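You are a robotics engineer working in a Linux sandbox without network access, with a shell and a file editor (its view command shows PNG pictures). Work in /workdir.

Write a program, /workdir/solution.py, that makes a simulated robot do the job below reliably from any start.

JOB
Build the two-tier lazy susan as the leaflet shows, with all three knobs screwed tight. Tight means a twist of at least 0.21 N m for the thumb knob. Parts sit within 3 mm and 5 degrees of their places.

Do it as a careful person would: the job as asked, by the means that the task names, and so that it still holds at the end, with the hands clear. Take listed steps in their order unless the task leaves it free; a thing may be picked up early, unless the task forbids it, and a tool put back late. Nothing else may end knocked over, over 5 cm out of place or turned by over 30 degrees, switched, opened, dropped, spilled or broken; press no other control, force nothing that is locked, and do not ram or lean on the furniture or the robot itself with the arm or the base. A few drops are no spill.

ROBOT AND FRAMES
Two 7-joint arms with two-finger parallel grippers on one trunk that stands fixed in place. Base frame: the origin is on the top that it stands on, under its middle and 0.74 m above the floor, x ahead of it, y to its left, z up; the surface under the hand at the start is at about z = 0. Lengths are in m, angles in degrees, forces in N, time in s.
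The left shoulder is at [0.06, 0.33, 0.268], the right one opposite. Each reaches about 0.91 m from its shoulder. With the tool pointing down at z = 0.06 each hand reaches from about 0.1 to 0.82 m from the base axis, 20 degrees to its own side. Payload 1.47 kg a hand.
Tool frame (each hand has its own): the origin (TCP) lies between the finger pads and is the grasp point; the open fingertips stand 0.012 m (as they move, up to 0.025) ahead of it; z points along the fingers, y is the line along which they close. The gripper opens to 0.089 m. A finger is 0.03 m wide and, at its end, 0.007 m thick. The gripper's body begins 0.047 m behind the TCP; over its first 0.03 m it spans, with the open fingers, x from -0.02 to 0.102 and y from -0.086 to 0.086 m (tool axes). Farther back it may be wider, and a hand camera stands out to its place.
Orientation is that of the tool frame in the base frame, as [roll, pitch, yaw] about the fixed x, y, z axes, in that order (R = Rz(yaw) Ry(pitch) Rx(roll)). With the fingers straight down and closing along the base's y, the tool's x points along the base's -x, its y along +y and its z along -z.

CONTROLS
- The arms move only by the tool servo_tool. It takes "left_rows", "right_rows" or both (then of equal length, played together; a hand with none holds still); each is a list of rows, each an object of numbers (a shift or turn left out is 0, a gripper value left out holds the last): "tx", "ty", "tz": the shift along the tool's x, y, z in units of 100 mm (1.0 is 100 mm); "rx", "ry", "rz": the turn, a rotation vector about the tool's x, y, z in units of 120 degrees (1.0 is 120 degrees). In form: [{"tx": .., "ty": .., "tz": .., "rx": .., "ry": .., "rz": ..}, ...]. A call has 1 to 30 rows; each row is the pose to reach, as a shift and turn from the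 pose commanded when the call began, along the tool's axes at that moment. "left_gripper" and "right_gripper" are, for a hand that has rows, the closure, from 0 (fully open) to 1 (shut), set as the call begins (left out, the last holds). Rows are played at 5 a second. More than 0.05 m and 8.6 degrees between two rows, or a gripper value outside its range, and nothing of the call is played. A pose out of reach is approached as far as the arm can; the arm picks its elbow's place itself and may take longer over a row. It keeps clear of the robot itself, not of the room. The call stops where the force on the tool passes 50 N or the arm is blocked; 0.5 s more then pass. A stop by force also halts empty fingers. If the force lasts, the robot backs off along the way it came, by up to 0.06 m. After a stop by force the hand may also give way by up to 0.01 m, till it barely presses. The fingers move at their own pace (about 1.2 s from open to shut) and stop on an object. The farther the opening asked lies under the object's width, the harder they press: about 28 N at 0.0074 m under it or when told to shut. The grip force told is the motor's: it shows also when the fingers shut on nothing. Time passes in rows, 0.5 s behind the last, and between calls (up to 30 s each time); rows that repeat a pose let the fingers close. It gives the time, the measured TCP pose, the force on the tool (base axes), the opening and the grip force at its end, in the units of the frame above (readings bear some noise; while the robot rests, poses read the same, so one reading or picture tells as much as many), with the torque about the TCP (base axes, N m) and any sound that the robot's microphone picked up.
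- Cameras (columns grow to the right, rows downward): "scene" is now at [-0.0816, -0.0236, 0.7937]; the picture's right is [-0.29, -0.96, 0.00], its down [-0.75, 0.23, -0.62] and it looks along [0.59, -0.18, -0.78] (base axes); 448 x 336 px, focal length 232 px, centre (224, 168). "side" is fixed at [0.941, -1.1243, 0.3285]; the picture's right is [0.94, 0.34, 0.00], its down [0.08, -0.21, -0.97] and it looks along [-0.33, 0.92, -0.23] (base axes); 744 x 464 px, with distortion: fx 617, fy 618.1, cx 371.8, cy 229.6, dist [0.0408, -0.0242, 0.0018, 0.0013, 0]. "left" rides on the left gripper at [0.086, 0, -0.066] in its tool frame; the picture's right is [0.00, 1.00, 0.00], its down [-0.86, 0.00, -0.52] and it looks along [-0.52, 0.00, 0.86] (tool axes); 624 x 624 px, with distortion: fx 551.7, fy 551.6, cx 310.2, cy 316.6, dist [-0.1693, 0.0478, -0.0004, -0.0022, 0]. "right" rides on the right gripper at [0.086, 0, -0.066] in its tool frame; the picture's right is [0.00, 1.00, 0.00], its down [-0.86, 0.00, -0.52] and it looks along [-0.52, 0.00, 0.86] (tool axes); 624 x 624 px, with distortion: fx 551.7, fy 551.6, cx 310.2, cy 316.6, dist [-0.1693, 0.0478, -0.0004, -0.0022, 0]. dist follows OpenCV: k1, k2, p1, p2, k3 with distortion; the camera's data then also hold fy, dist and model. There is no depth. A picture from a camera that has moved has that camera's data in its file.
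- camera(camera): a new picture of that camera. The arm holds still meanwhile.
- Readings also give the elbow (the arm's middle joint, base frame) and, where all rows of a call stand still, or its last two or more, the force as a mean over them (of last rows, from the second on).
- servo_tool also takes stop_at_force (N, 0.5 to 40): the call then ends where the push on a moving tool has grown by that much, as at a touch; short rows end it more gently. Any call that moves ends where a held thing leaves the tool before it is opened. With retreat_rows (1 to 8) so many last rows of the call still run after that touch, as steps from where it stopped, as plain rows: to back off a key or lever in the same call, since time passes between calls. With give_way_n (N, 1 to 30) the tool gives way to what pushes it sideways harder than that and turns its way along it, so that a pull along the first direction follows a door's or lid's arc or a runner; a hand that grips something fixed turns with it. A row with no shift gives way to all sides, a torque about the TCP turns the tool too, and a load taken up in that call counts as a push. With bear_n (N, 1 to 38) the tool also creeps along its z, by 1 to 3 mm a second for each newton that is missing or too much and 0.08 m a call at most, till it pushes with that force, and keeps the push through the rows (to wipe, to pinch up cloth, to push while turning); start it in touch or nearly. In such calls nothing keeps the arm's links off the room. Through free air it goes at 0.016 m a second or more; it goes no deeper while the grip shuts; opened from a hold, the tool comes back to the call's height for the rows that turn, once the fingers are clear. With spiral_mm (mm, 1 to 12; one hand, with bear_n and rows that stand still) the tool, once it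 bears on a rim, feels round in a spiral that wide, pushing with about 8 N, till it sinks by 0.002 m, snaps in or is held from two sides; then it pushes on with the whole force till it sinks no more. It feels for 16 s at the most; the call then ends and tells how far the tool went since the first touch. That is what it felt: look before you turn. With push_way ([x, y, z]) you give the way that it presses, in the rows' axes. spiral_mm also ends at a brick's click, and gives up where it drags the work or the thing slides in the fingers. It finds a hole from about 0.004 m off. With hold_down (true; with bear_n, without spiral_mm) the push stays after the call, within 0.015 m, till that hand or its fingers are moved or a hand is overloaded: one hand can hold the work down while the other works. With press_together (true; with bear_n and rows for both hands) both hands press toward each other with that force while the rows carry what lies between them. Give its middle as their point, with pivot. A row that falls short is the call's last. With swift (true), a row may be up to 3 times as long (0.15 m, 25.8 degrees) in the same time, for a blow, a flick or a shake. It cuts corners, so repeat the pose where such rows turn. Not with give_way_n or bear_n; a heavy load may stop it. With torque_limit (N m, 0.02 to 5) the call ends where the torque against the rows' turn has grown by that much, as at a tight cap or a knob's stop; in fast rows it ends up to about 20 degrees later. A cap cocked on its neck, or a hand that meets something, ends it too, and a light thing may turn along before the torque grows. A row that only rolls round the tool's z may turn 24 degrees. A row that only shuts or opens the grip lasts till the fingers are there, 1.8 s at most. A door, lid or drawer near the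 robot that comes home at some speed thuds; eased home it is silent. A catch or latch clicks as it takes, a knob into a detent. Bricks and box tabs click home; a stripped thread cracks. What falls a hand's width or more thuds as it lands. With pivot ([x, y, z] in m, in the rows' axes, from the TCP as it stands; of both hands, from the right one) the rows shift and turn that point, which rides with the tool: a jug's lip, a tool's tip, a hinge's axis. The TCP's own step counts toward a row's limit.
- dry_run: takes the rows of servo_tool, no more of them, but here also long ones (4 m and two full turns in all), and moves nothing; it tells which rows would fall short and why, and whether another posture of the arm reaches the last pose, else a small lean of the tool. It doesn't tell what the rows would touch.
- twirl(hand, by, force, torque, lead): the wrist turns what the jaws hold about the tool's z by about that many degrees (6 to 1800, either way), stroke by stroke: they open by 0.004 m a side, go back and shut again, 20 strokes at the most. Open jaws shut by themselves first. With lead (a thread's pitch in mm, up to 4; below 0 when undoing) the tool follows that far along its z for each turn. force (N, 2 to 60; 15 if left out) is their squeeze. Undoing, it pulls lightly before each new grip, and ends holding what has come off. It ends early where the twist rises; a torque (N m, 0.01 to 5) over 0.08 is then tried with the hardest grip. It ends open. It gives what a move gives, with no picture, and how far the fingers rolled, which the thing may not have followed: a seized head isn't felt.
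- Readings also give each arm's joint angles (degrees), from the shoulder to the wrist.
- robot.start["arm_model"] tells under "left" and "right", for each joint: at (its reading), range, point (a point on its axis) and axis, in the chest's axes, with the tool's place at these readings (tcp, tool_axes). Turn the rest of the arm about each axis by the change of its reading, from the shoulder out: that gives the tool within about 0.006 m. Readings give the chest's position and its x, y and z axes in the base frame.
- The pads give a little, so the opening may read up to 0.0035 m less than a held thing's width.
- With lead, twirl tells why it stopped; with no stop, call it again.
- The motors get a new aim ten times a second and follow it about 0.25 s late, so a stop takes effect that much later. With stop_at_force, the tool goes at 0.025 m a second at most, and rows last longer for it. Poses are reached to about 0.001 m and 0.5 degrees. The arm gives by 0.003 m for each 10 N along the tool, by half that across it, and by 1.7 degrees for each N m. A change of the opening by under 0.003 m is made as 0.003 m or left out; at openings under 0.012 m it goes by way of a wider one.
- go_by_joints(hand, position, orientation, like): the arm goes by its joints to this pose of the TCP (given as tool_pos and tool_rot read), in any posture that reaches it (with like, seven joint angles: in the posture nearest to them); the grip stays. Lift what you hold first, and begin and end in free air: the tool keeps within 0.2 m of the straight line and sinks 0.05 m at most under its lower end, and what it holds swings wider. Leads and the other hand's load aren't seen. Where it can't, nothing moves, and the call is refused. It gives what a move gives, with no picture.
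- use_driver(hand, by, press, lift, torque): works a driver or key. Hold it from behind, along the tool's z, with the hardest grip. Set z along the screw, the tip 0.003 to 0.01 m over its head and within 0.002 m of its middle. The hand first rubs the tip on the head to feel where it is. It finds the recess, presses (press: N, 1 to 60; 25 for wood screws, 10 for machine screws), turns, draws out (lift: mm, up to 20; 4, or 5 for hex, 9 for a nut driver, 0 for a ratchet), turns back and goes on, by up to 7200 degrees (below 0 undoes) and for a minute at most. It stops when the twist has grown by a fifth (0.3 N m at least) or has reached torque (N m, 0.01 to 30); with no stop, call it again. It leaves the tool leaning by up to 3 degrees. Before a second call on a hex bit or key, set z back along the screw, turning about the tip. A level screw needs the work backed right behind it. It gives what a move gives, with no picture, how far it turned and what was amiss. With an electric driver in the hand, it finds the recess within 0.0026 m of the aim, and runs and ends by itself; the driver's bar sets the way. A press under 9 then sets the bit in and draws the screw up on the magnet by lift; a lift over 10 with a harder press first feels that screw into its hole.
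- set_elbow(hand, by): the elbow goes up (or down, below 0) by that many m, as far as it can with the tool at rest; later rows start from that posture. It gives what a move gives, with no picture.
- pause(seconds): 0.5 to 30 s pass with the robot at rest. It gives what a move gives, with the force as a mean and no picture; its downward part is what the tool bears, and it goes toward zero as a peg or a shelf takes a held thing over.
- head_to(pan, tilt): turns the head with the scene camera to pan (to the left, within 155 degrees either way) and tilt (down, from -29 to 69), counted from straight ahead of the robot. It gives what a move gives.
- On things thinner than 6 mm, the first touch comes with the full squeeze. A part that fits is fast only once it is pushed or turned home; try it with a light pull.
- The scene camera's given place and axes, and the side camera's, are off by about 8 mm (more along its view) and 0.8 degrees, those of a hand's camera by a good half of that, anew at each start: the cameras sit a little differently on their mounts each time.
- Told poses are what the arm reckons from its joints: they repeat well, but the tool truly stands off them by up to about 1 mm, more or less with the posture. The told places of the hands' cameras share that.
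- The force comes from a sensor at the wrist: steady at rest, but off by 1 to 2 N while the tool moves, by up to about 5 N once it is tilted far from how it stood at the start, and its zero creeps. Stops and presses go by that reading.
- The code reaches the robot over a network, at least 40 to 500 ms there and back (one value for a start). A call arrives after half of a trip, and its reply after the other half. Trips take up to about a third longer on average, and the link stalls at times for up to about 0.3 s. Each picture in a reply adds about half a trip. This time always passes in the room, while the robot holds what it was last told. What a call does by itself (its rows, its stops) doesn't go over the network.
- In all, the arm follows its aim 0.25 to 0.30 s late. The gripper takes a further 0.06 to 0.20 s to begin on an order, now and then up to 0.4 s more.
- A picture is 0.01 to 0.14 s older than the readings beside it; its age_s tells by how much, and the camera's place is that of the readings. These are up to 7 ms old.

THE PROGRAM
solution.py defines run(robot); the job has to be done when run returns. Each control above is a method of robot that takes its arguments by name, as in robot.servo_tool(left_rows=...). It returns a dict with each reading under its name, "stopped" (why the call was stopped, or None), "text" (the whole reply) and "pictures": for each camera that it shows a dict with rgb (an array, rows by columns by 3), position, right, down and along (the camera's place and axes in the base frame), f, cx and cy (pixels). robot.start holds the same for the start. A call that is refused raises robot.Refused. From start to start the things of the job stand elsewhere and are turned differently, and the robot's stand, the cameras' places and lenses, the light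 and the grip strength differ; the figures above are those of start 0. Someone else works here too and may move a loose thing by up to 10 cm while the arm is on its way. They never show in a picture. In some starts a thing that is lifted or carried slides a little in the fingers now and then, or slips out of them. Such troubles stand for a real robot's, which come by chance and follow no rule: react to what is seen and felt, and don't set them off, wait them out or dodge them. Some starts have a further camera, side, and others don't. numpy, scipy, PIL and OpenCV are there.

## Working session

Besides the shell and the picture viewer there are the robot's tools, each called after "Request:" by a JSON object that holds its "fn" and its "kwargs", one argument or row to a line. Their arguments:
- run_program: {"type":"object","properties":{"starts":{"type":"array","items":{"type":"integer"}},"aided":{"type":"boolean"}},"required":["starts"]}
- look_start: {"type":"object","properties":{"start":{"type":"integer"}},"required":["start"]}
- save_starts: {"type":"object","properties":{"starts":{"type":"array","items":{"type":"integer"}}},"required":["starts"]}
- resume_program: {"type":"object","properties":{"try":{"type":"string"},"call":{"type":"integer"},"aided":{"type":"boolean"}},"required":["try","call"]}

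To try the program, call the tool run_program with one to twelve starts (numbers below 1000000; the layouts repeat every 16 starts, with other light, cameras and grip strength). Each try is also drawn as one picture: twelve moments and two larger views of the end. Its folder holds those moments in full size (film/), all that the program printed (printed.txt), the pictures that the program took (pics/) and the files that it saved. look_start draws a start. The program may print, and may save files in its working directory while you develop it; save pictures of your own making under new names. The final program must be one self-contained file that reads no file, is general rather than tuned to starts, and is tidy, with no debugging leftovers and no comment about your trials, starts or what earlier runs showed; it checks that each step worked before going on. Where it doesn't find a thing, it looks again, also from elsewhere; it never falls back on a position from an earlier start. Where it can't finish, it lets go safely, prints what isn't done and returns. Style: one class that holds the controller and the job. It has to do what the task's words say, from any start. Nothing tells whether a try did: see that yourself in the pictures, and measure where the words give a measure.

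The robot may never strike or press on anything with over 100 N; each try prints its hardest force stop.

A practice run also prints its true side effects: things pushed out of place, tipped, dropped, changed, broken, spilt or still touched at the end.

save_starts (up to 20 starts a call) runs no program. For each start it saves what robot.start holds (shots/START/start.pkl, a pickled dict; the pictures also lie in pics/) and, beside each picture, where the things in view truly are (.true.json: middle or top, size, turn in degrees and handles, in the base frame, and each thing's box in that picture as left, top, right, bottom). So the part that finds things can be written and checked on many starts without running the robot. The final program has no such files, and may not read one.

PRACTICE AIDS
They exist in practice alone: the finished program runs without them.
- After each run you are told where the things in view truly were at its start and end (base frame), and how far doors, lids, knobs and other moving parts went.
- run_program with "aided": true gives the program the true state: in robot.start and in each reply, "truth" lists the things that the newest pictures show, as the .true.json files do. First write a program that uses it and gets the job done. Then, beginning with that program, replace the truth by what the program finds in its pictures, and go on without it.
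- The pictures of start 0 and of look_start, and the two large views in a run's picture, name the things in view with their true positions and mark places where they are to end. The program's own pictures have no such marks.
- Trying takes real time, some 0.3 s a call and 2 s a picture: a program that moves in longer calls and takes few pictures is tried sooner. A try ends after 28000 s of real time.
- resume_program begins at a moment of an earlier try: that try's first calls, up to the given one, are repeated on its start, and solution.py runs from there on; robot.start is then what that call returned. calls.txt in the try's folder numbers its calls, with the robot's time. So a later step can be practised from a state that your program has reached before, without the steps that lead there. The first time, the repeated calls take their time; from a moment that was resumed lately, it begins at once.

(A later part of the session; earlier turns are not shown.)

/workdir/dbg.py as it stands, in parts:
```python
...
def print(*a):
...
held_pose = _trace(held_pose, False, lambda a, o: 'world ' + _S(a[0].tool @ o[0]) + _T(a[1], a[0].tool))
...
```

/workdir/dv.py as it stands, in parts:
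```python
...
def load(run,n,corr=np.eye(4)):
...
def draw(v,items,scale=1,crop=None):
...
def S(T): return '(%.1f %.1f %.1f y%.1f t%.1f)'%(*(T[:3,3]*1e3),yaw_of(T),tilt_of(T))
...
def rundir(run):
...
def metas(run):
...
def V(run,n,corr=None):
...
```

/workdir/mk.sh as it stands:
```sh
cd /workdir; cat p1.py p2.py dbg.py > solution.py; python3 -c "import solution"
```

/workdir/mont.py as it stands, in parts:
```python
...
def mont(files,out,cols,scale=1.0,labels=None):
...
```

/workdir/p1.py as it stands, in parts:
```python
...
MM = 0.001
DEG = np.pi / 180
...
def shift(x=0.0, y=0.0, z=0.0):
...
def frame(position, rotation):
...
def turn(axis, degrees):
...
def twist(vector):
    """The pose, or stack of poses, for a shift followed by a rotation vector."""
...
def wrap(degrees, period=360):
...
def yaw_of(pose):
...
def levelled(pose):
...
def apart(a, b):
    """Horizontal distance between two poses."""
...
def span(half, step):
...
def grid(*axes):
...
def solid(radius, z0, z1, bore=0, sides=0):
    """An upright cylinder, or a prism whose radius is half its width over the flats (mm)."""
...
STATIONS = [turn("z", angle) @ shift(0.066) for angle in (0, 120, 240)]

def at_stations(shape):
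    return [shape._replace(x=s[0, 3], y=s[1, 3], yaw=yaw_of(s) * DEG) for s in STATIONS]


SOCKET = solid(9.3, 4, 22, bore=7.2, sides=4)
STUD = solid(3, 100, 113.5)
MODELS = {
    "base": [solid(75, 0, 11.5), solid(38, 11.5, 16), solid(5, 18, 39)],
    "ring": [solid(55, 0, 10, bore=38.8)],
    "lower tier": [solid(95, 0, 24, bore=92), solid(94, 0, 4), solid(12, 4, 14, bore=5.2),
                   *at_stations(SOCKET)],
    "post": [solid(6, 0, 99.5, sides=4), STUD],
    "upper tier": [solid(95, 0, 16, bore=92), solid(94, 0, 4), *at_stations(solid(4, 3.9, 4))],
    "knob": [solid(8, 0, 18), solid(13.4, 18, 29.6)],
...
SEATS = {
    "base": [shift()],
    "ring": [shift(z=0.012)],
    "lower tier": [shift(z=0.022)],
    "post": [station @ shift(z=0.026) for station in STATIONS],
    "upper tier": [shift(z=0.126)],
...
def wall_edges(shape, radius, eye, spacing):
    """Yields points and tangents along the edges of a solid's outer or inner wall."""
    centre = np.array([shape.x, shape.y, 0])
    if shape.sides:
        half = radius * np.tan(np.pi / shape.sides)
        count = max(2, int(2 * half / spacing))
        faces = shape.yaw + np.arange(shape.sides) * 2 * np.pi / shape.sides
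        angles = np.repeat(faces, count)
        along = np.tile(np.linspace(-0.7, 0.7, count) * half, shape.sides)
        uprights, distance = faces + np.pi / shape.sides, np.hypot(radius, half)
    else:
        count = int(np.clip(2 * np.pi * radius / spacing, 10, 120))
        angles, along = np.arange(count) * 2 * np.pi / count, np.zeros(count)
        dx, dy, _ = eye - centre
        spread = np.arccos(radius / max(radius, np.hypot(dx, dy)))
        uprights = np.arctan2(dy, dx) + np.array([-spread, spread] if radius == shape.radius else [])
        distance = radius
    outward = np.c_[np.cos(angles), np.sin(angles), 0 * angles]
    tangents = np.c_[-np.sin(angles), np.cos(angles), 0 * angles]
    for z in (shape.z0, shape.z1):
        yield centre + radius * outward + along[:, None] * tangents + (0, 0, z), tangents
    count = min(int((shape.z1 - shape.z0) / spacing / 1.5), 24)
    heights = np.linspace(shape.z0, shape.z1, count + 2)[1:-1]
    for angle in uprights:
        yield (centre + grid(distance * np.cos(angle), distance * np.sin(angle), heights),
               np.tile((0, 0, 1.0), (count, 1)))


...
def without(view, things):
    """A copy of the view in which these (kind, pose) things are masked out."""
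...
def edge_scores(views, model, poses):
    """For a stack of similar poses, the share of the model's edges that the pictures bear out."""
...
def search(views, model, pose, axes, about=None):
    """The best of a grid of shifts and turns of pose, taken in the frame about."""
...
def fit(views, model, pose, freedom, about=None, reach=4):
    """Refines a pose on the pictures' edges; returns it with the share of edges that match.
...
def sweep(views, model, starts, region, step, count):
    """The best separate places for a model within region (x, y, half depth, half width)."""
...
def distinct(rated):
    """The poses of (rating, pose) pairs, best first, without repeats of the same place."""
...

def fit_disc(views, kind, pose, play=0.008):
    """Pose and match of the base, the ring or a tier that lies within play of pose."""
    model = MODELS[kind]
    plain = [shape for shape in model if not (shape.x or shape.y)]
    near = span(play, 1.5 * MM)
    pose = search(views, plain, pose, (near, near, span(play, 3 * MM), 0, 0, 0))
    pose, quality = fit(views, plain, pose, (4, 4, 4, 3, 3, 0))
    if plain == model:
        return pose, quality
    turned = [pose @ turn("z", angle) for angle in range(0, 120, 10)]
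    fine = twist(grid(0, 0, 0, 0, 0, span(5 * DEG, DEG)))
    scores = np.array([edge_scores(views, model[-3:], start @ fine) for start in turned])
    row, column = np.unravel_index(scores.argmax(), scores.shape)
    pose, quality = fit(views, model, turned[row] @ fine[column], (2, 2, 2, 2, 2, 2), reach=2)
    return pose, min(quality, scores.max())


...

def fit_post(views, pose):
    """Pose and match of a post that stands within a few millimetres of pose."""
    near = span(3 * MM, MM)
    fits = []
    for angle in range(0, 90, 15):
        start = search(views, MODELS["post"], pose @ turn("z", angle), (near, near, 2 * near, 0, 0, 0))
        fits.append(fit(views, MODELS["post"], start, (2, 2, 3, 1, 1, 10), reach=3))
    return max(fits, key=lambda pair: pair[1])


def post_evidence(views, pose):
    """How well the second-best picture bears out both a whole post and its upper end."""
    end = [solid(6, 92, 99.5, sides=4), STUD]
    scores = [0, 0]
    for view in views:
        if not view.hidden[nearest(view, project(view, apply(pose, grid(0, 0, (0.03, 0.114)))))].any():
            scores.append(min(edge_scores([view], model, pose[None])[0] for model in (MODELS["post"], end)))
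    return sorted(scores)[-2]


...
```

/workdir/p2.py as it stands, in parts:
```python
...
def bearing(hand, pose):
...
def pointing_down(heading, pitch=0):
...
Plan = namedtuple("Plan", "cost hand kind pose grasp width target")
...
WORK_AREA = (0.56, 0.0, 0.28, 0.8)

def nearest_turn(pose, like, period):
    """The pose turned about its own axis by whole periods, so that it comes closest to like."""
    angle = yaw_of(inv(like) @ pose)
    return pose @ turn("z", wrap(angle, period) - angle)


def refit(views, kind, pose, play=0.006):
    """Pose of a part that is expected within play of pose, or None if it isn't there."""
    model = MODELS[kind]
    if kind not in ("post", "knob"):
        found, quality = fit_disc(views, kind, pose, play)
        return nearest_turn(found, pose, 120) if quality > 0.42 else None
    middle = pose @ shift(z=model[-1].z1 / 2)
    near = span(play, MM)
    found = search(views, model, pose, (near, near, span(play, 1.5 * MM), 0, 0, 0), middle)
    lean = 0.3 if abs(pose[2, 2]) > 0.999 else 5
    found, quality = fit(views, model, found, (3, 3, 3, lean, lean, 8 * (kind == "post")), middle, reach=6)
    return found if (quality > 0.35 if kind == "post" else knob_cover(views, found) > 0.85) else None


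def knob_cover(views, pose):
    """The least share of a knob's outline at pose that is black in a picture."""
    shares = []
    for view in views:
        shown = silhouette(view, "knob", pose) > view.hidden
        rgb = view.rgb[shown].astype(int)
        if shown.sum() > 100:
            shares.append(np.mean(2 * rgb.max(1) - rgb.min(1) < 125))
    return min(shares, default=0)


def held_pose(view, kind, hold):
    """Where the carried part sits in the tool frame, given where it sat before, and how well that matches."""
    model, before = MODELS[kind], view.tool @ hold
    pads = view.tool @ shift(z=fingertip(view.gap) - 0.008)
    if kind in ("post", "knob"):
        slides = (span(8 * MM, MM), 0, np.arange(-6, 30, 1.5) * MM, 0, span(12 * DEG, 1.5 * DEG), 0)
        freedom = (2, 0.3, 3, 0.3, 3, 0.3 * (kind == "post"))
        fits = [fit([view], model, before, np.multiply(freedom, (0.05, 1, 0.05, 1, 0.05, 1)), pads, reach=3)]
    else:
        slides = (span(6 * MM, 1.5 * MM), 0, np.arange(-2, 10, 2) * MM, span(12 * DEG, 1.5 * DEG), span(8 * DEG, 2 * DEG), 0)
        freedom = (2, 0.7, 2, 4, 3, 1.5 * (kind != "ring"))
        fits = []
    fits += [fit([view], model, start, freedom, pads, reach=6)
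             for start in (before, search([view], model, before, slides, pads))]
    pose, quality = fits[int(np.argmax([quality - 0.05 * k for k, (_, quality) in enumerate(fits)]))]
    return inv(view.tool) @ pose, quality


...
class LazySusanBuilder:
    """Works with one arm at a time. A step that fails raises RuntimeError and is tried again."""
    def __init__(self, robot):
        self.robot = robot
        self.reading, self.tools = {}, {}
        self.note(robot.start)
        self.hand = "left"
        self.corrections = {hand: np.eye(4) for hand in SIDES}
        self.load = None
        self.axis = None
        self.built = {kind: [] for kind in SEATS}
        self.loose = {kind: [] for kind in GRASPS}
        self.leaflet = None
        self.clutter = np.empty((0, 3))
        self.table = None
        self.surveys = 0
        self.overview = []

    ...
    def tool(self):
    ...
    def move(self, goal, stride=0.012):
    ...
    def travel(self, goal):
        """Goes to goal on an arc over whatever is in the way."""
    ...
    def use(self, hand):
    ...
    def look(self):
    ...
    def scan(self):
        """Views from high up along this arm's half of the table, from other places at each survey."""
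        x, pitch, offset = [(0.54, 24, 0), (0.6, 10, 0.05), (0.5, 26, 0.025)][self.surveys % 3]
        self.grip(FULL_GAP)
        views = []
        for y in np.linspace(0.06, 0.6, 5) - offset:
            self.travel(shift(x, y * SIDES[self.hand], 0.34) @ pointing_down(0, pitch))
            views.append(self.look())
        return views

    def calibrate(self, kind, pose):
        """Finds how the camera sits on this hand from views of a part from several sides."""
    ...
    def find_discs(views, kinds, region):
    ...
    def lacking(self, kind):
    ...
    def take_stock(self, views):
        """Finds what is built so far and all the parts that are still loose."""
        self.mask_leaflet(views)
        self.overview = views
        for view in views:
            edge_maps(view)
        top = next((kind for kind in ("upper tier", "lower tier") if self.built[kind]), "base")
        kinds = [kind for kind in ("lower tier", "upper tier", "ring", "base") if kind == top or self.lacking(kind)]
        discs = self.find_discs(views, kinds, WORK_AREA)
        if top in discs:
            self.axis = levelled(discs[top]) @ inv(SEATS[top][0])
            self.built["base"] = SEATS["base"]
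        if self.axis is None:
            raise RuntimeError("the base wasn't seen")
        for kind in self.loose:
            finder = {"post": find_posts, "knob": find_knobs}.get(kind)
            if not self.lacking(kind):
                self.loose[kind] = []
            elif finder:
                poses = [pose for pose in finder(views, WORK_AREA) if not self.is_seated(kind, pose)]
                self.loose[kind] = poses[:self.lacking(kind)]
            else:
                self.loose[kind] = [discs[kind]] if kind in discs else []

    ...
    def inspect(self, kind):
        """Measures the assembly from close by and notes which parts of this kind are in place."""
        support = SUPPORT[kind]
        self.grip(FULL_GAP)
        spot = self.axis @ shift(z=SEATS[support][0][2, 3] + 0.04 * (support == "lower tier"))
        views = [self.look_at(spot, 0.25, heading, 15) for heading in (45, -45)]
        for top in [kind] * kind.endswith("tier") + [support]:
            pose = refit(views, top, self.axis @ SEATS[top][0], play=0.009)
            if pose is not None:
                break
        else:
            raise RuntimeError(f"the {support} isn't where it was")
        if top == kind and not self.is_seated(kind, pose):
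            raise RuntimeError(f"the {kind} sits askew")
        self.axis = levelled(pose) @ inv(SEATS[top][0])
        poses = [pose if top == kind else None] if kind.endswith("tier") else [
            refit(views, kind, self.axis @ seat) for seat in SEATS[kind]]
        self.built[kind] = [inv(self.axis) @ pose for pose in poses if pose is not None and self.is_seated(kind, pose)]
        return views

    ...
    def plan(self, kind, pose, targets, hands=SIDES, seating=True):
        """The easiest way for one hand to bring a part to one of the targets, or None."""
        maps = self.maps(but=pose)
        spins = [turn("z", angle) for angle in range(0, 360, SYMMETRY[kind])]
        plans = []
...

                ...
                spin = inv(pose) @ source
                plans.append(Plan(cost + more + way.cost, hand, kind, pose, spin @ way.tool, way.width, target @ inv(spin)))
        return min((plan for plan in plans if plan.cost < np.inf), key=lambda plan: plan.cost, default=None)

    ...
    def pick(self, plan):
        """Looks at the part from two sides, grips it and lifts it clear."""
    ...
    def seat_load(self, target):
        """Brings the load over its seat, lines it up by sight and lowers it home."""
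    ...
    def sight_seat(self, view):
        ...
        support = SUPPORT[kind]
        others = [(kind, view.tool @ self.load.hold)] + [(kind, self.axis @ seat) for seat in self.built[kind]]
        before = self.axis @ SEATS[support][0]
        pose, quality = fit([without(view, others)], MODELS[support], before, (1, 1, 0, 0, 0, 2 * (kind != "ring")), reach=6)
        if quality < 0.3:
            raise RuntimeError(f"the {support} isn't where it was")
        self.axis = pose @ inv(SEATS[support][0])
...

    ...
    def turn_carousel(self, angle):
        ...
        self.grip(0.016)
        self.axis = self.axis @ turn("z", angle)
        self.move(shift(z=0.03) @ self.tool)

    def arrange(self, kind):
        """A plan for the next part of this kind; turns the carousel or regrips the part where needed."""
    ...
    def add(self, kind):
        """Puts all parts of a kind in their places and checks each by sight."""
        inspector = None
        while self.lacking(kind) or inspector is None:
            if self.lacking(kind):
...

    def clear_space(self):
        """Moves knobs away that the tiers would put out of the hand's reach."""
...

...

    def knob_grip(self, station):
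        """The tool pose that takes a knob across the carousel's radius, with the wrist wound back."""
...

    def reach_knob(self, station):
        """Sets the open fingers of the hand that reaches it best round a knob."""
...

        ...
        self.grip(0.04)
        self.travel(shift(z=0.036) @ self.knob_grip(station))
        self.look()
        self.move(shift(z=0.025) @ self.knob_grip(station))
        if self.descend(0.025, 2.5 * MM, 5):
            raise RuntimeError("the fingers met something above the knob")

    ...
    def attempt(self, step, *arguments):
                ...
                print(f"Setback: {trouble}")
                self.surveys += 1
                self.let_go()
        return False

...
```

```bash
cd /workdir; python3 -c "
from dv import *
R='011*'
ims=[]
for n in (129,133,156):
    v=V(R,n);h=V(R,n+2).m['load']['hold'] if n==129 else v.m['load']['hold']
    ims.append(draw(v,[('post',v.tool@h)],2,900)[:,250:650])
    if n!=129: ims.append(draw(v,[('post',v.tool@held_pose(v,'post',h)[0])],2,900)[:,250:650])
mont(ims,'v/a.png',5,.9)
vs=[V(R,192),V(R,194)];p,q=fit_disc(vs,'lower tier',vs[0].m['axis']@shift(z=.022),.009);print(S(p),q)
ims=[draw(v,[('lower tier',p)]) for v in vs]
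v=V(R,275);ims.append(draw(v,[('knob',v.tool@v.m['load']['hold']),('upper tier',v.m['axis']@shift(z=.126))]))
v=V(R,245);ims.append(draw(v,[('upper tier',v.tool@v.m['load']['hold'])]))
ims+=[V(R,313).rgb,V(R,74).rgb]
mont(ims,'v/b.png',3,.8)
"
```

```text
Traceback (most recent call last):
  File "<string>", line 6, in <module>
    v=V(R,n);h=V(R,n+2).m['load']['hold'] if n==129 else v.m['load']['hold']
  File "/workdir/dv.py", line 35, in V
    rgb=np.array(Image.open(f"{rundir(run)}/pics/{n:03d}_{m['hand']}.png").convert('RGB'))
                 ~~~~~~~~~~^^^^^^^^^^^^^^^^^^^^^^^^^^^^^^^^^^^^^^^^^^^^^^^
FileNotFoundError: [Errno 2] No such file or directory: '/workdir/runs/011_start2/pics/133_right.png'
```

View /workdir/v/a.png

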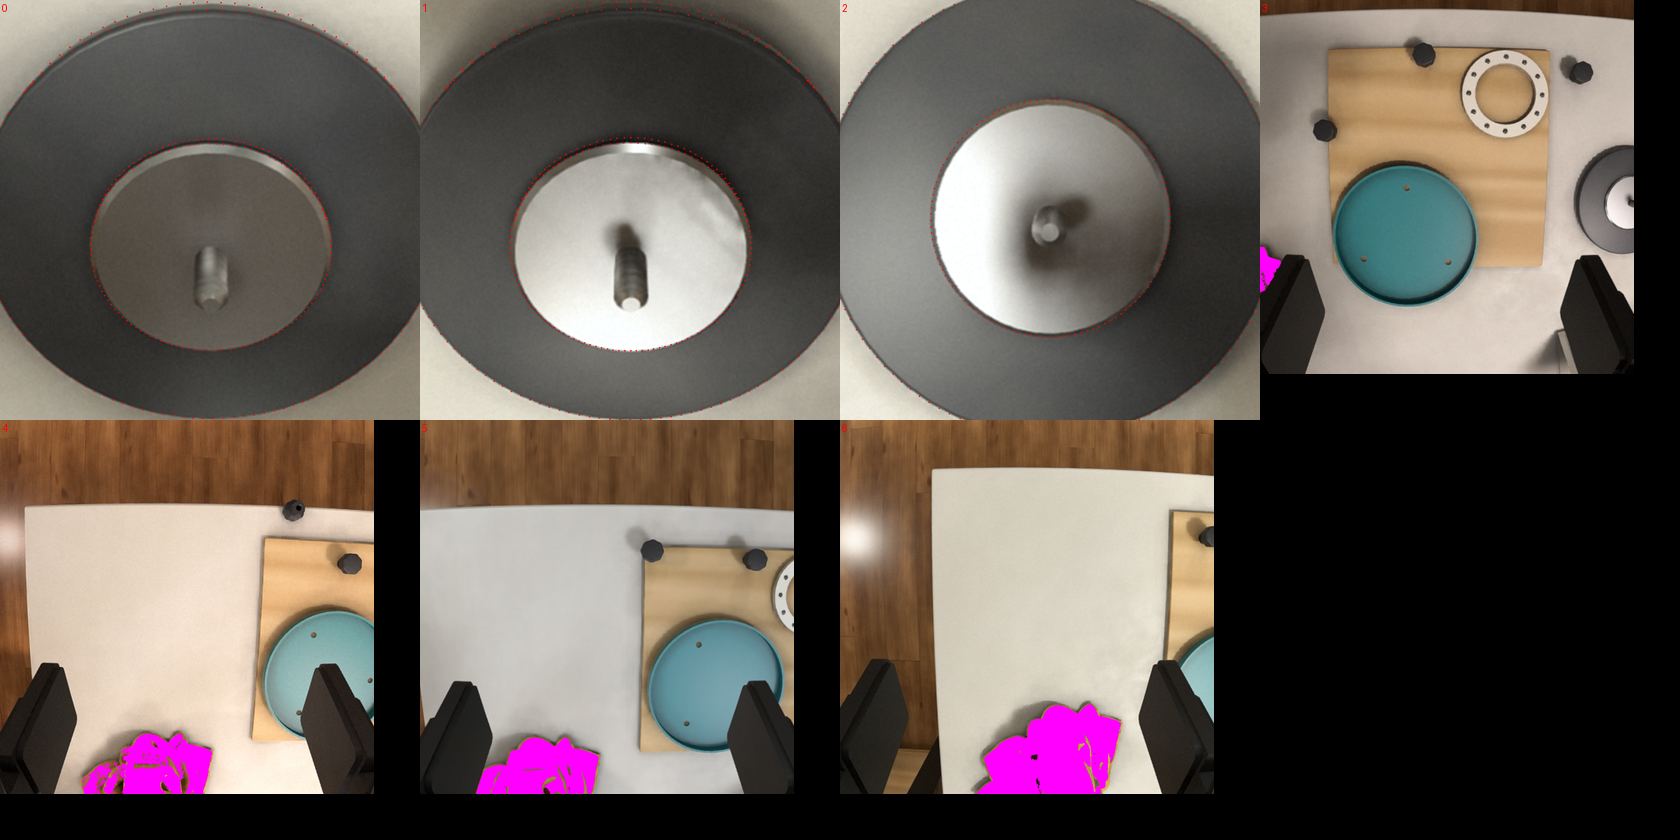

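View /workdir/v/b.png

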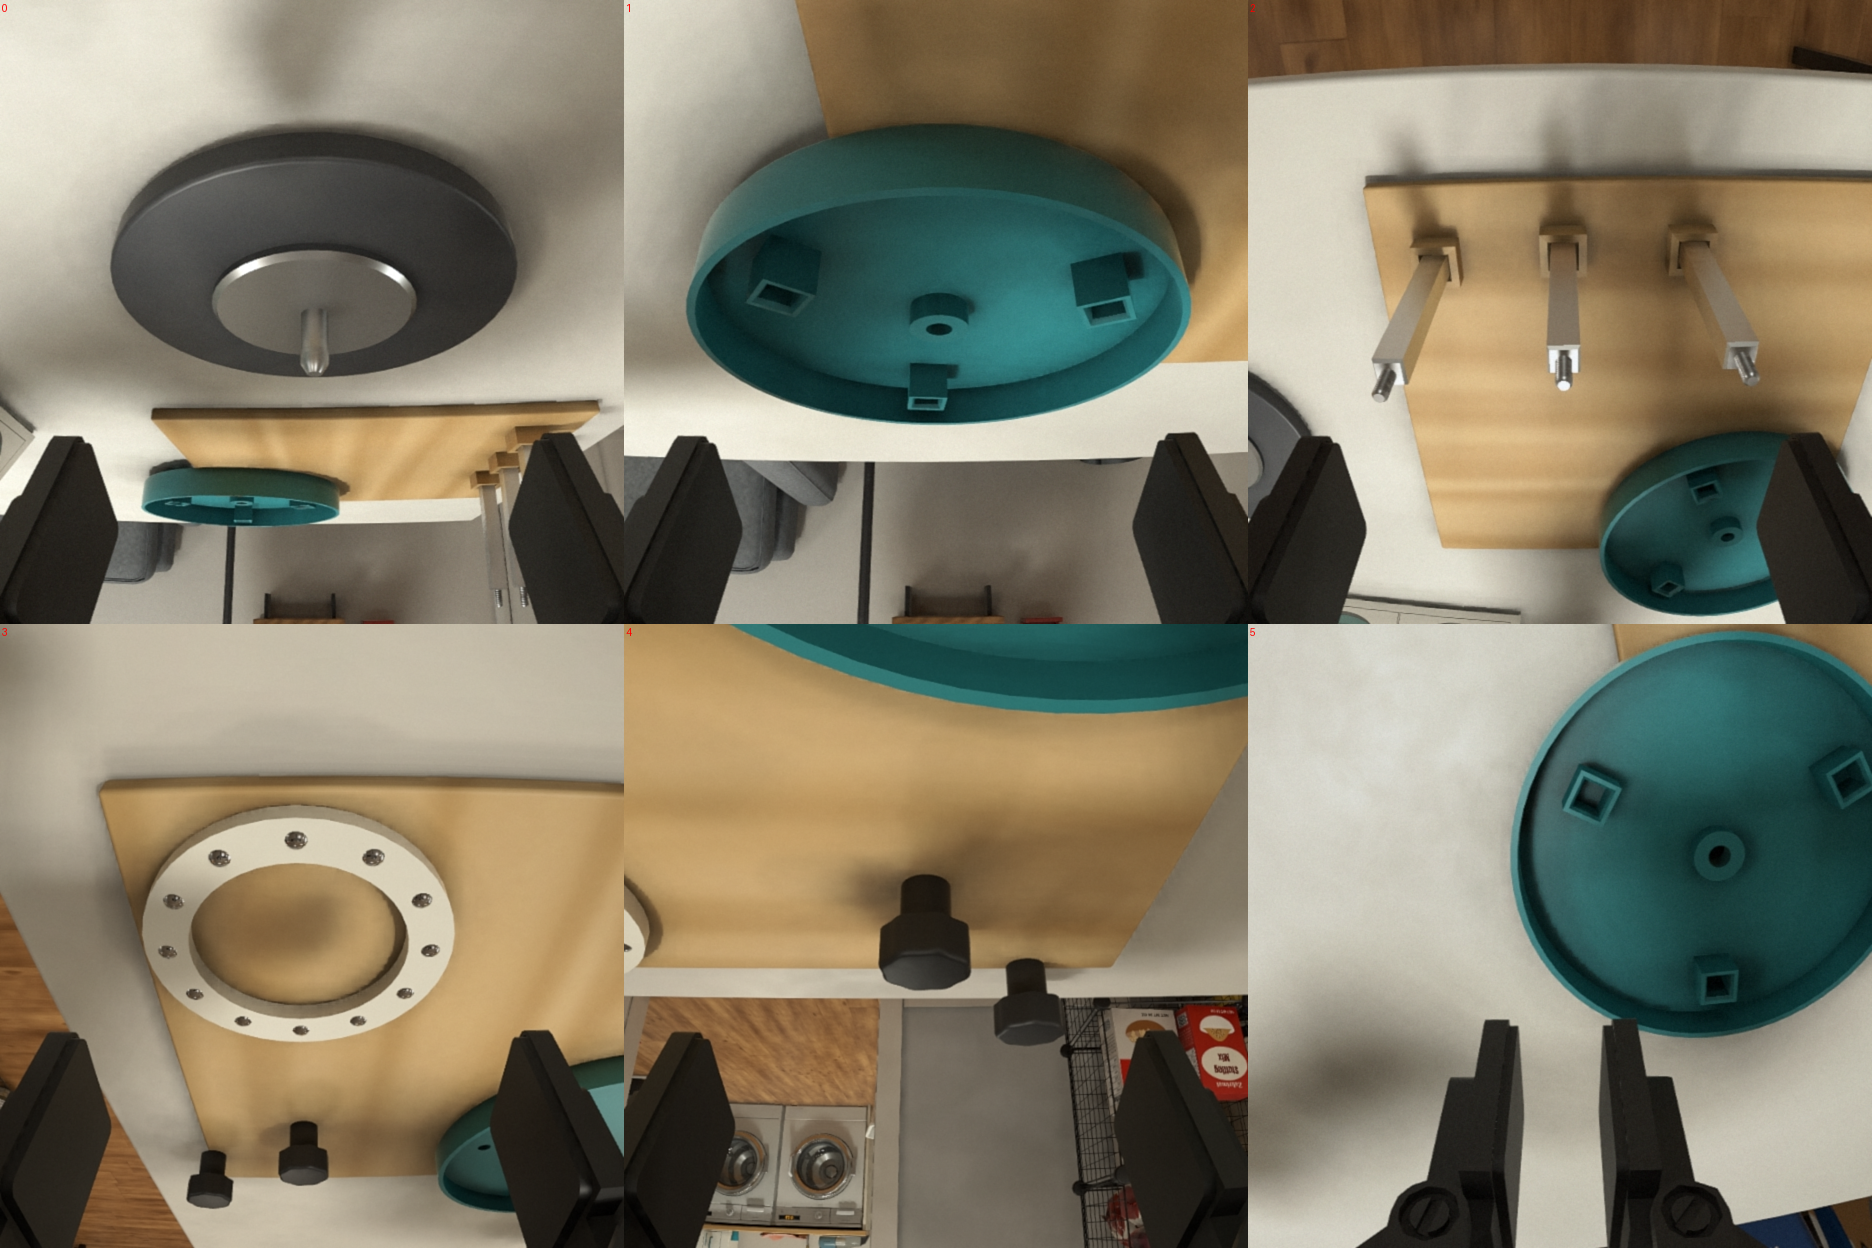

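```bash
cd /workdir && ls runs/011_start2/pics/*.png | sed 's/.*\///;s/_.*//' | tr '\n' ' '; echo; ls runs/011_start2/pics | sed 's/^[0-9]*_//' | sort | uniq -c; tail -1 runs/011_start2/log.txt; df -h /workdir | tail -1
```

```text
000 000 000 000 010 012 016 019 023 025 028 030 033 036 039 042 045 050 052 055 057 060 063 065 068 070 074 077 080 083 088 091 093 095 104 106 111 113 117 119 125 127 129 131 140 142 145 148 151 153 159 161 163 165 173 175 179 181 186 188 191 193 200 203 206 208 214 216 218 220 228 230 235 238 240 242 244 248 250 252 255 257 260 262 266 268 271 273 279 281 283 285 293 295 298 300 303 305 311 313 315 317 325 327 330 332 337 339 342 344 351 353 357 360 365 367 369 371 373 377 379 381 383 386 390 392 397 399 401 403 405 410 412 414 416 418 422 424 430 432 434 436 438 442 444 446 448 450 455 457 462 464 466 468 470 474 476 478 480 482 487 489 494 496 498 500 502 506 508 510 512 514 519 521 526 528 530 532 534 538 540 542 544 546 551 553 558 560 562 564 566 570 572 574 576 578 583 585 
     92 left.json
     92 left.png
    104 right.json
    104 right.png
      1 scene.json
      1 scene.png
      1 side.json
      1 side.png
 535 1134.7 cpu 106.190349739
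/dev/vda        252G  1.9G   80G   3% /
```

```bash
cd /workdir && python3 - <<'E'
s=open('dv.py').read()
s=s.replace('''    rgb=np.array(Image.open(f"{rundir(run)}/pics/{n:03d}_{m['hand']}.png").convert('RGB'))''','''    fs=sorted([f for f in glob.glob(rundir(run)+'/pics/*.png') if '/000_' not in f],key=lambda f:int(f.split('/')[-1].split('_')[0]))
    fs=fs[len(fs)-len(metas(run)):]; m['file']=fs[list(metas(run)).index(n)]
    rgb=np.array(Image.open(m['file']).convert('RGB'))''')
open('dv.py','w').write(s)
E
rm v/a.png v/b.png; python3 -c "
from dv import *
R='011*'
ims=[]
for n in (129,133,156):
    v=V(R,n);h=V(R,n+2).m['load']['hold'] if n==129 else v.m['load']['hold']
    ims.append(draw(v,[('post',v.tool@h)],2,900)[:,300:600])
    if n!=129: ims.append(draw(v,[('post',v.tool@held_pose(v,'post',h)[0])],2,900)[:,300:600])
mont(ims,'v/a.png',5,1)
vs=[V(R,192),V(R,194)];p,q=fit_disc(vs,'lower tier',vs[0].m['axis']@shift(z=.022),.009);print(S(p),q)
ims=[draw(v,[('lower tier',p)]) for v in vs]
v=V(R,275);ims.append(draw(v,[('knob',v.tool@v.m['load']['hold']),('upper tier',v.m['axis']@shift(z=.126))]))
v=V(R,245);ims.append(draw(v,[('upper tier',v.tool@v.m['load']['hold'])]))
ims+=[V(R,313).rgb,V(R,74).rgb]
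mont(ims,'v/b.png',3,.8)
"
```

```text
(528.8 -67.5 22.6 y59.1 t0.3) 0.39161688579401066
```

View /workdir/v/a.png

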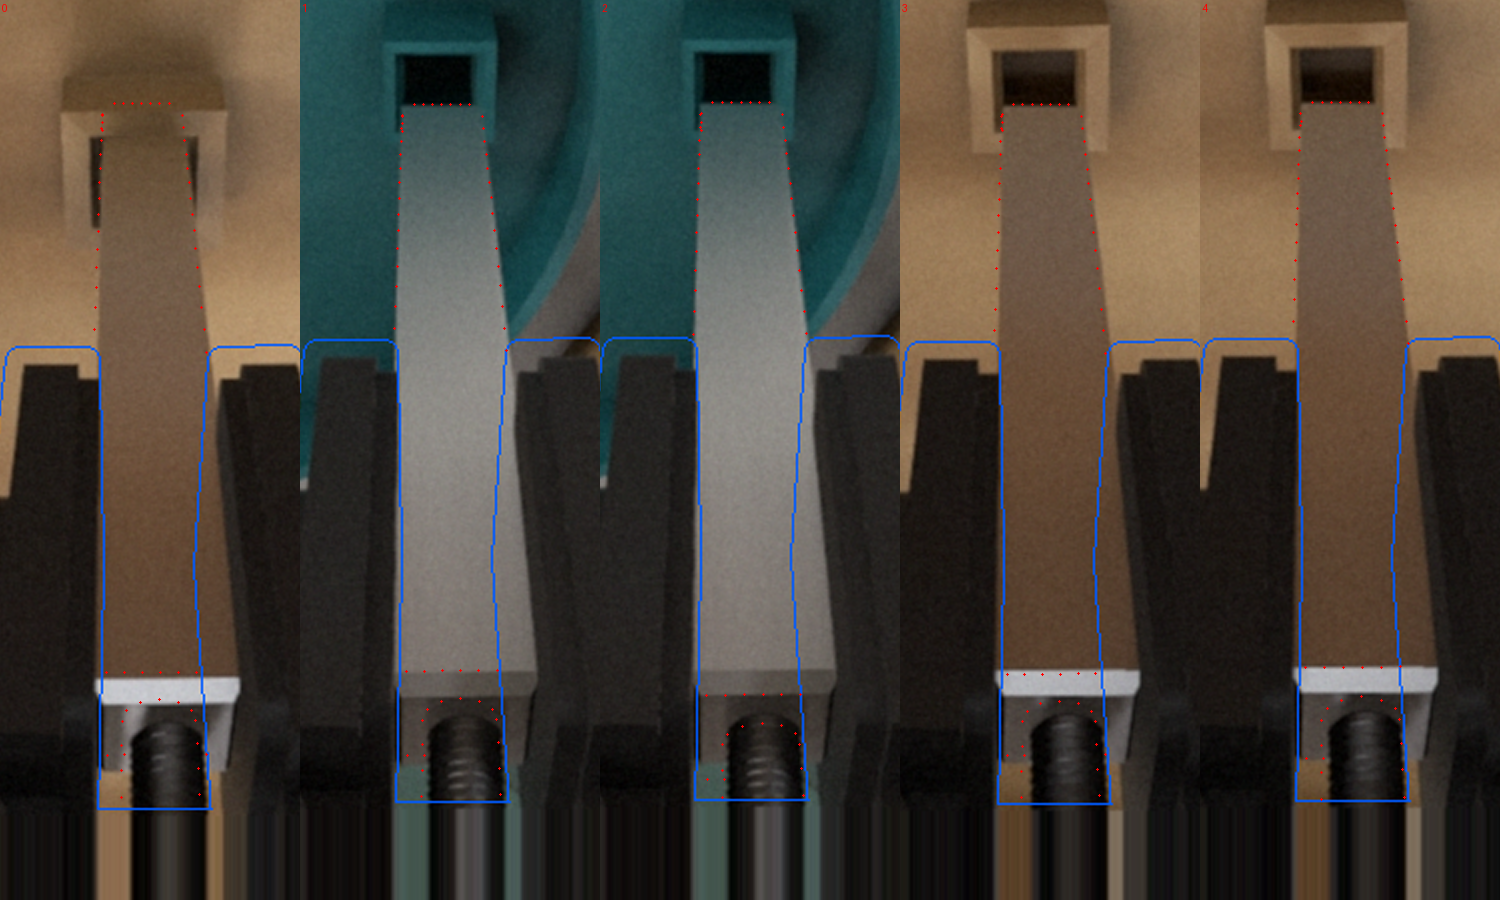

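View /workdir/v/b.png

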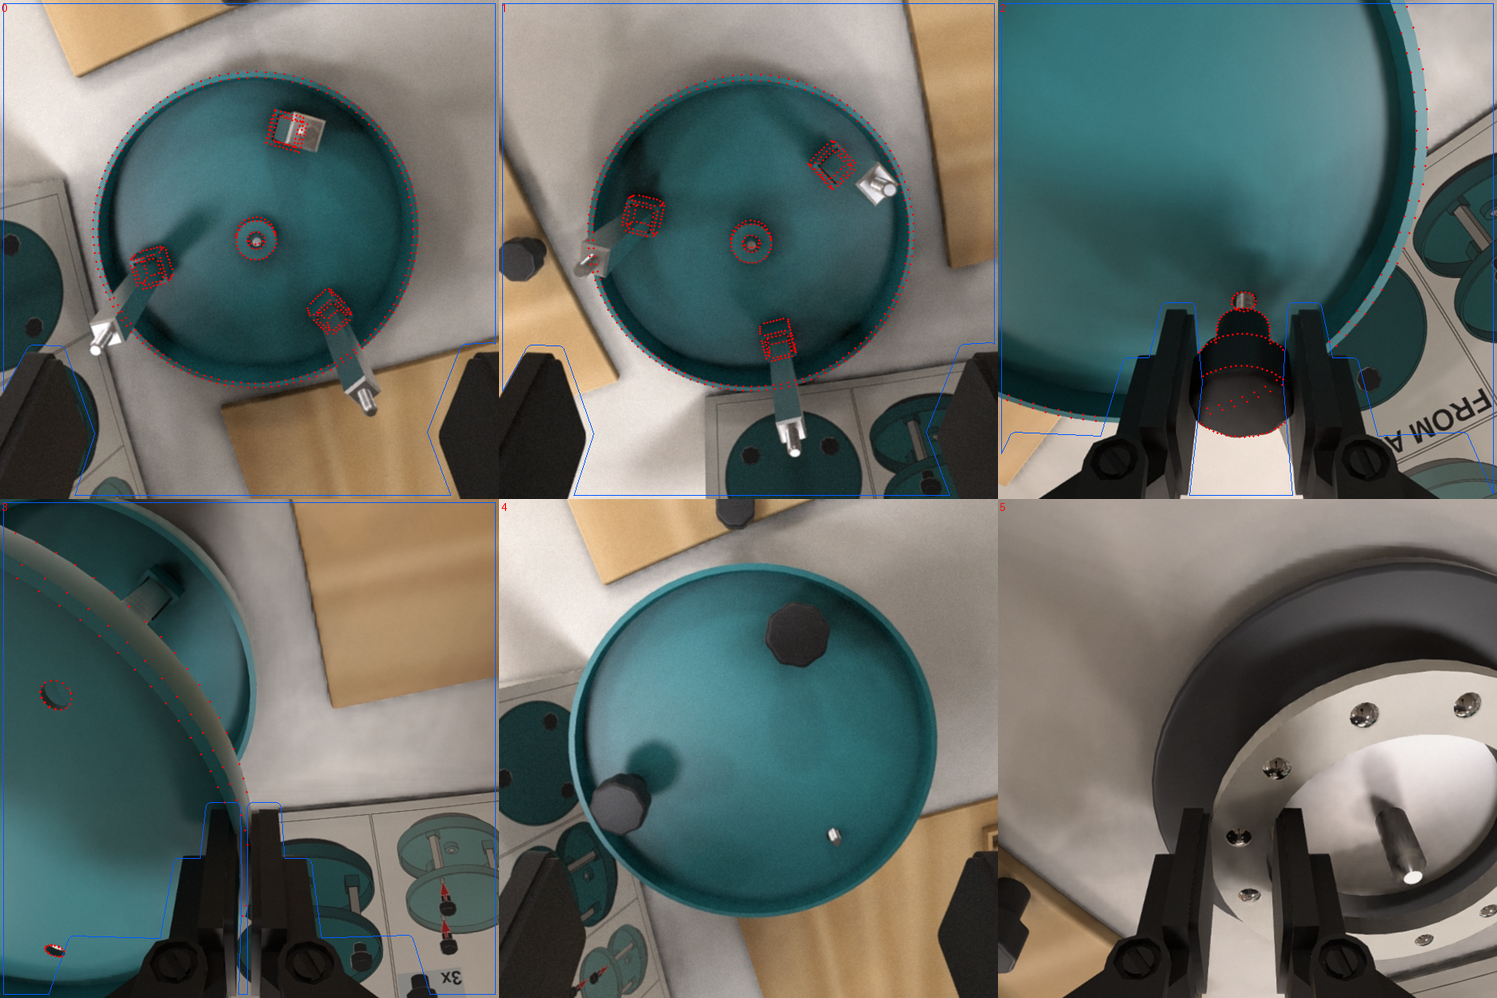

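```bash
cd /workdir && cat > ed.py <<'E'
def edit(path,*pairs):
    s=open(path).read()
    for a,b in zip(pairs[::2],pairs[1::2]):
        if isinstance(a,tuple):
            assert s.count(a[0])==1,('start',a[0],s.count(a[0]))
            i=s.index(a[0]);j=s.index(a[1],i+1) if a[1] else len(s);s=s[:i]+b+s[j:]
        else:
            assert s.count(a)==1,(a,s.count(a));s=s.replace(a,b)
    open(path,'w').write(s)
E
python3 - <<'E'
from ed import edit
edit('p1.py',
'''def at_stations(shape):
    return [shape._replace(x=s[0, 3], y=s[1, 3], yaw=yaw_of(s) * DEG) for s in STATIONS]
''','''def placed(model, poses):
    """Upright copies of a model's solids at these poses."""
    return [shape._replace(x=pose[0, 3], y=pose[1, 3], yaw=yaw_of(pose) * DEG,
                           z0=shape.z0 + pose[2, 3], z1=shape.z1 + pose[2, 3]) for pose in poses for shape in model]
''',
'''SOCKET = solid(9.3, 4, 22, bore=7.2, sides=4)
STUD = solid(3, 100, 113.5)
''','''POST_TOP = [solid(6, 97.5, 100, sides=4), solid(2.9, 100, 113.5)]
''',
'*at_stations(SOCKET)]','*placed([solid(9.3, 4, 22, bore=7.2, sides=4)], STATIONS)]',
'[solid(6, 0, 99.5, sides=4), STUD],','[solid(6, 0, 97.5, sides=4), *POST_TOP],',
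'*at_stations(solid(4, 3.9, 4))]','*placed([solid(4, 3.9, 4)], STATIONS)]',
'/ spacing / 1.5), 24)','/ spacing / 1.5), 16)',
('def fit_disc(','def fit_post('),'''def round_solids(model):
    return [shape for shape in model if not (shape.x or shape.y)]


def fit_disc(views, model, pose, play=0.008):
    """Pose of the base, the ring or a tier within play of pose; its match as a whole and at the stations."""
    plain = round_solids(model)
    marks = model[len(plain):]
    near = span(play, 1.5 * MM)
    pose = search(views, plain, pose, (near, near, span(play, 3 * MM), 0, 0, 0))
    pose, quality = fit(views, plain, pose, (4, 4, 4, 3, 3, 0))
    if not marks:
        return pose, quality, quality
    turned = [pose @ turn("z", angle) for angle in range(-60, 60, 10)]
    fine = twist(grid(0, 0, 0, 0, 0, span(5 * DEG, DEG)))
    scores = np.array([edge_scores(views, marks, start @ fine) for start in turned])
    coarse, step = np.unravel_index(scores.argmax(), scores.shape)
    return *fit(views, model, turned[coarse] @ fine[step], (2, 2, 2, 2, 2, 2), reach=2), scores.max()


def find_disc(views, kind, region):
    """The base, the ring or a tier within region, as a list of one pose or none."""
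    starts = sweep(views, round_solids(MODELS[kind]), [shift(z=0.005)], region, 4 * MM, 4)
    fits = [fit_disc(views, MODELS[kind], pose) for pose in starts]
    return distinct([(min(match), pose) for pose, *match in fits if min(match) > 0.48])[:1]


''',
'''    end = [solid(6, 92, 99.5, sides=4), STUD]
''','',
'(MODELS["post"], end)','(MODELS["post"], POST_TOP)')
edit('p2.py',
('def refit(','def knob_cover'),'''def refit(views, kind, pose, play=0.006, extras=()):
    """Pose of a part that is expected within play of pose, or None if it isn't there."""
    model = [*MODELS[kind], *extras]
    if kind not in ("post", "knob"):
        found, quality, _ = fit_disc(views, model, pose, play)
        return found if quality > 0.42 else None
    middle = pose @ shift(z=model[-1].z1 / 2)
    near = span(play, MM)
    found = search(views, model, pose, (near, near, span(play, 1.5 * MM), 0, 0, 0), middle)
    lean = 0.3 if abs(pose[2, 2]) > 0.999 else 5
    found, _ = fit(views, model, found, (3, 3, 3, lean, lean, 8 * (kind == "post")), middle, reach=6)
    if kind == "post":
        return found if edge_scores(views, POST_TOP, found[None])[0] > 0.45 else None
    return found if knob_cover(views, found) > 0.85 else None


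''',
('def nearest_turn','def refit('),'',
'''        freedom = (2, 0.3, 3, 0.3, 3, 0.3 * (kind == "post"))
        fits = [fit([view], model, before, np.multiply(freedom, (0.05, 1, 0.05, 1, 0.05, 1)), pads, reach=3)]
''','''        freedom = (0.25, 0.7, 3, 0.5, 2, 0.3) if kind == "post" else (0.1, 0.7, 3, 0.1, 0.3, 0)
''',
'''        fits = []
    fits += [fit([view], model, start, freedom, pads, reach=6)
             for start''','''    fits = [fit([view], model, start, freedom, pads, reach=6)
            for start''',
'''        self.axis = None
''','''        self.axis = None
        self.inspector = None
''',
('        top = next((kind for kind in ("upper tier", "lower tier") if self.built[kind]), "base")','        if self.axis is None:'),
'''        kinds = [kind for kind in ("lower tier", "upper tier", "ring") if self.lacking(kind)]
        discs = self.find_discs(views, kinds + ["base"] * self.lacking("lower tier"), WORK_AREA)
        if "base" in discs:
            self.axis = levelled(discs["base"])
            self.built["base"] = SEATS["base"]
''',
'''            pose = refit(views, top, self.axis @ SEATS[top][0], play=0.009)
''','''            pose = refit(views, top, self.axis @ SEATS[top][0], 0.009, self.standing_on(top))
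''',
'''        return views

    # ------------------------------------------------------------ planning''','''        self.inspector = self.hand

    def standing_on(self, deck):
        """The solids of fitted posts and knobs that show above a part, in that part's frame."""
        shapes = [shape for kind in ("post", "knob")
                  for shape in placed(MODELS[kind], [inv(SEATS[deck][0]) @ seat for seat in self.built[kind]])]
        return [shape for shape in shapes if shape.z1 > 0.008]

    # ------------------------------------------------------------ planning''',
('        others = [(kind, view.tool @ self.load.hold)]','        if quality < 0.3:'),'''        before = self.axis @ SEATS[support][0]
        pose, quality = fit([without(view, [(kind, view.tool @ self.load.hold)])], MODELS[support] + self.standing_on(support),
                            before, (1, 1, 0, 0, 0, 2 * (kind != "ring")), reach=6)
''',
('        inspector = None\n        while','    def clear_space'),'''        if self.inspector is None and self.built["ring"]:
            self.inspect(kind)
        for _ in range(12):
            if not self.lacking(kind):
                return
            plan = self.arrange(kind)
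            self.use(plan.hand)
            if self.inspector == plan.hand:
                self.pick(plan)
                self.seat_load(plan.target)
            self.inspect(kind)
        raise RuntimeError(f"the {kind} doesn't stay in its place")

''',
'''        self.axis = self.axis @ turn("z", angle)
''','''        self.axis, self.inspector = self.axis @ turn("z", angle), None
''',
'''                self.surveys += 1
''','''                self.surveys += 1
                self.inspector = None
''',
'Plan(cost + more + way.cost,','Plan(cost + more + way.cost + 0.5 * (hand != self.hand),',
('    def knob_grip','    def reach_knob'),'''    def knob_grip(self, knob):
        """The tool pose that takes a knob across the carousel's radius, with the wrist wound back."""
        x, y, _ = knob[:3, 3] - self.axis[:3, 3]
        wound = bearing(self.hand, knob) + 70
        heading = wound + wrap(np.degrees(np.arctan2(y, x)) - wound, 180)
        return shift(x, y, 0.17) @ shift(*self.axis[:3, 3]) @ pointing_down(heading)

''',
'''        self.travel(shift(z=0.036) @ self.knob_grip(station))
        self.look()
        self.move(shift(z=0.025) @ self.knob_grip(station))
''','''        knob = self.axis @ self.built["knob"][station]
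        self.travel(shift(z=0.036) @ self.knob_grip(knob))
        seen, _ = fit([self.look()], MODELS["knob"], knob, (0.3, 0.3, 0, 0, 0, 0), reach=6)
        self.move(shift(z=0.025) @ seen @ inv(knob) @ self.knob_grip(knob))
''')
E
sh mk.sh; cat > t2.py <<'E'
from dv import *
R='011*'
B=LazySusanBuilder.__new__(LazySusanBuilder)
for a,b,top,k in ((117,119,'lower tier','post'),(142,144,'lower tier','post'),(167,169,'lower tier','post'),(192,194,'lower tier','post'),(222,224,'lower tier','post'),(257,259,'upper tier','knob'),(282,284,'upper tier','knob'),(313,315,'upper tier','knob')):
    vs=[V(R,a),V(R,b)];m=vs[0].m;B.built=m['built']
    p,q,q2=fit_disc(vs,MODELS[top]+B.standing_on(top),m['axis']@SEATS[top][0],.009);print(a,S(p),'%.2f %.2f'%(q,q2),end=' ')
    for s in SEATS[k]:
        e=levelled(p)@inv(SEATS[top][0])@s;f=refit(vs,k,e)
        g=e if f is None else f
        print(f is not None and S(inv(e)@f),'%.2f'%(edge_scores(vs,POST_TOP,g[None])[0] if k=='post' else knob_cover(vs,g)),end=' ')
    print()
for a,b in ((122,124),(147,149),(172,174)):
    vs=[V(R,a),V(R,b)];p=min(vs[0].m['loose']['post'],key=lambda p:apart(p,vs[1].tool))
    f=refit(vs,'post',p);print(S(f),[edge_scores([v],POST_TOP,f[None]) for v in vs])
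for ns,k in (((131,133,135),'post'),((156,158,160),'post'),((181,183,185),'post'),((271,273,275),'knob'),((296,298,300),'knob')):
    h=V(R,ns[0]).m['load']['hold'];print(S(h),end=' -> ')
    for n in ns: h,q=held_pose(V(R,n),k,h);print(S(h),'%.2f'%q,end=' ')
    print()
E
python3 t2.py
```

```text
117 (529.5 -66.8 22.8 y60.0 t0.2) 0.78 0.66 False 0.18 False 0.09 False 0.07 
142 (529.2 -66.8 22.9 y59.4 t0.3) 0.75 0.61 False 0.17 False 0.10 (0.1 0.2 0.2 y0.5 t0.2) 0.73 
167 (529.0 -67.5 22.7 y59.2 t0.2) 0.73 0.59 (0.3 0.3 -0.5 y0.2 t0.1) 0.66 False 0.09 (0.2 0.1 -0.0 y0.3 t0.1) 0.75 
192 (528.8 -67.5 22.6 y59.2 t0.2) 0.68 0.56 (0.3 0.3 -1.8 y-1.4 t0.2) 0.64 (0.6 0.3 -0.2 y-0.8 t0.0) 0.70 (0.1 0.2 -0.1 y0.8 t0.2) 0.73 
222 (530.7 -67.3 23.3 y59.2 t0.1) 0.77 0.72 (0.1 0.1 -0.5 y0.2 t0.0) 0.73 (0.3 0.1 0.5 y-0.4 t0.0) 0.73 (-0.1 0.1 -0.1 y0.1 t0.1) 0.80 
257 (530.9 -67.3 127.0 y58.7 t0.3) 0.89 0.75 False 0.22 False 0.12 False 0.03 
282 (531.4 -67.5 127.1 y58.4 t0.3) 0.83 0.76 False 0.22 (0.1 -0.1 5.0 y0.0 t0.0) 0.99 False 0.02 
313 (530.4 -67.4 126.8 y58.4 t0.5) 0.74 0.68 (-0.2 -0.4 3.7 y0.0 t0.0) 1.00 (0.9 0.5 5.3 y0.0 t0.0) 1.00 False 0.03 
(718.4 -302.0 9.4 y-1.4 t0.0) [array([0.56]), array([0.57])]
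(716.0 -366.5 10.6 y-3.0 t0.3) [array([0.43]), array([0.51])]
(715.2 -236.4 10.2 y87.0 t0.5) [array([0.42]), array([0.58])]
(0.3 0.2 95.9 y-0.2 t179.9) -> (-0.9 0.4 95.6 y-0.2 t179.2) 0.70 (0.7 0.4 92.5 y-0.2 t179.6) 0.80 (0.7 0.3 92.5 y-0.2 t179.6) 0.81 
(-0.6 0.1 96.0 y0.1 t179.9) -> (1.5 0.2 91.2 y0.1 t178.7) 0.74 (1.6 0.4 91.2 y0.1 t178.8) 0.78 (1.6 0.3 91.2 y0.1 t178.8) 0.78 
(0.5 -0.2 95.6 y-89.8 t179.6) -> (1.0 0.3 95.9 y-89.7 t179.2) 0.65 (8.0 0.5 95.4 y-89.8 t173.5) 0.68 (7.9 0.2 95.3 y-89.8 t173.5) 0.68 
(0.1 0.0 33.6 y0.2 t180.0) -> (0.1 0.2 32.9 y0.2 t180.0) 0.52 (0.1 0.2 33.0 y0.2 t179.9) 0.52 (0.0 0.2 33.0 y0.2 t179.9) 0.55 
(0.2 0.1 33.8 y0.2 t179.8) -> (0.2 0.3 33.3 y0.2 t179.8) 0.55 (-0.3 0.3 33.6 y0.2 t178.3) 0.63 (-0.2 0.3 33.6 y0.2 t178.3) 0.64 
```

```bash
cd /workdir && python3 -c "
from dv import *
R='011*'
ims=[V(R,n).rgb[220:,230:400] for n in (179,181,183,185,160)]
ims+=[load('006_start3',n).rgb[120:524,230:400] for n in ('post_held1','post_over1')]
ims+=[V(R,n).rgb[220:,230:400] for n in (294,298)]
mont(ims,'v/a.png',9,1.15)
"
```

```text
(no output)
```

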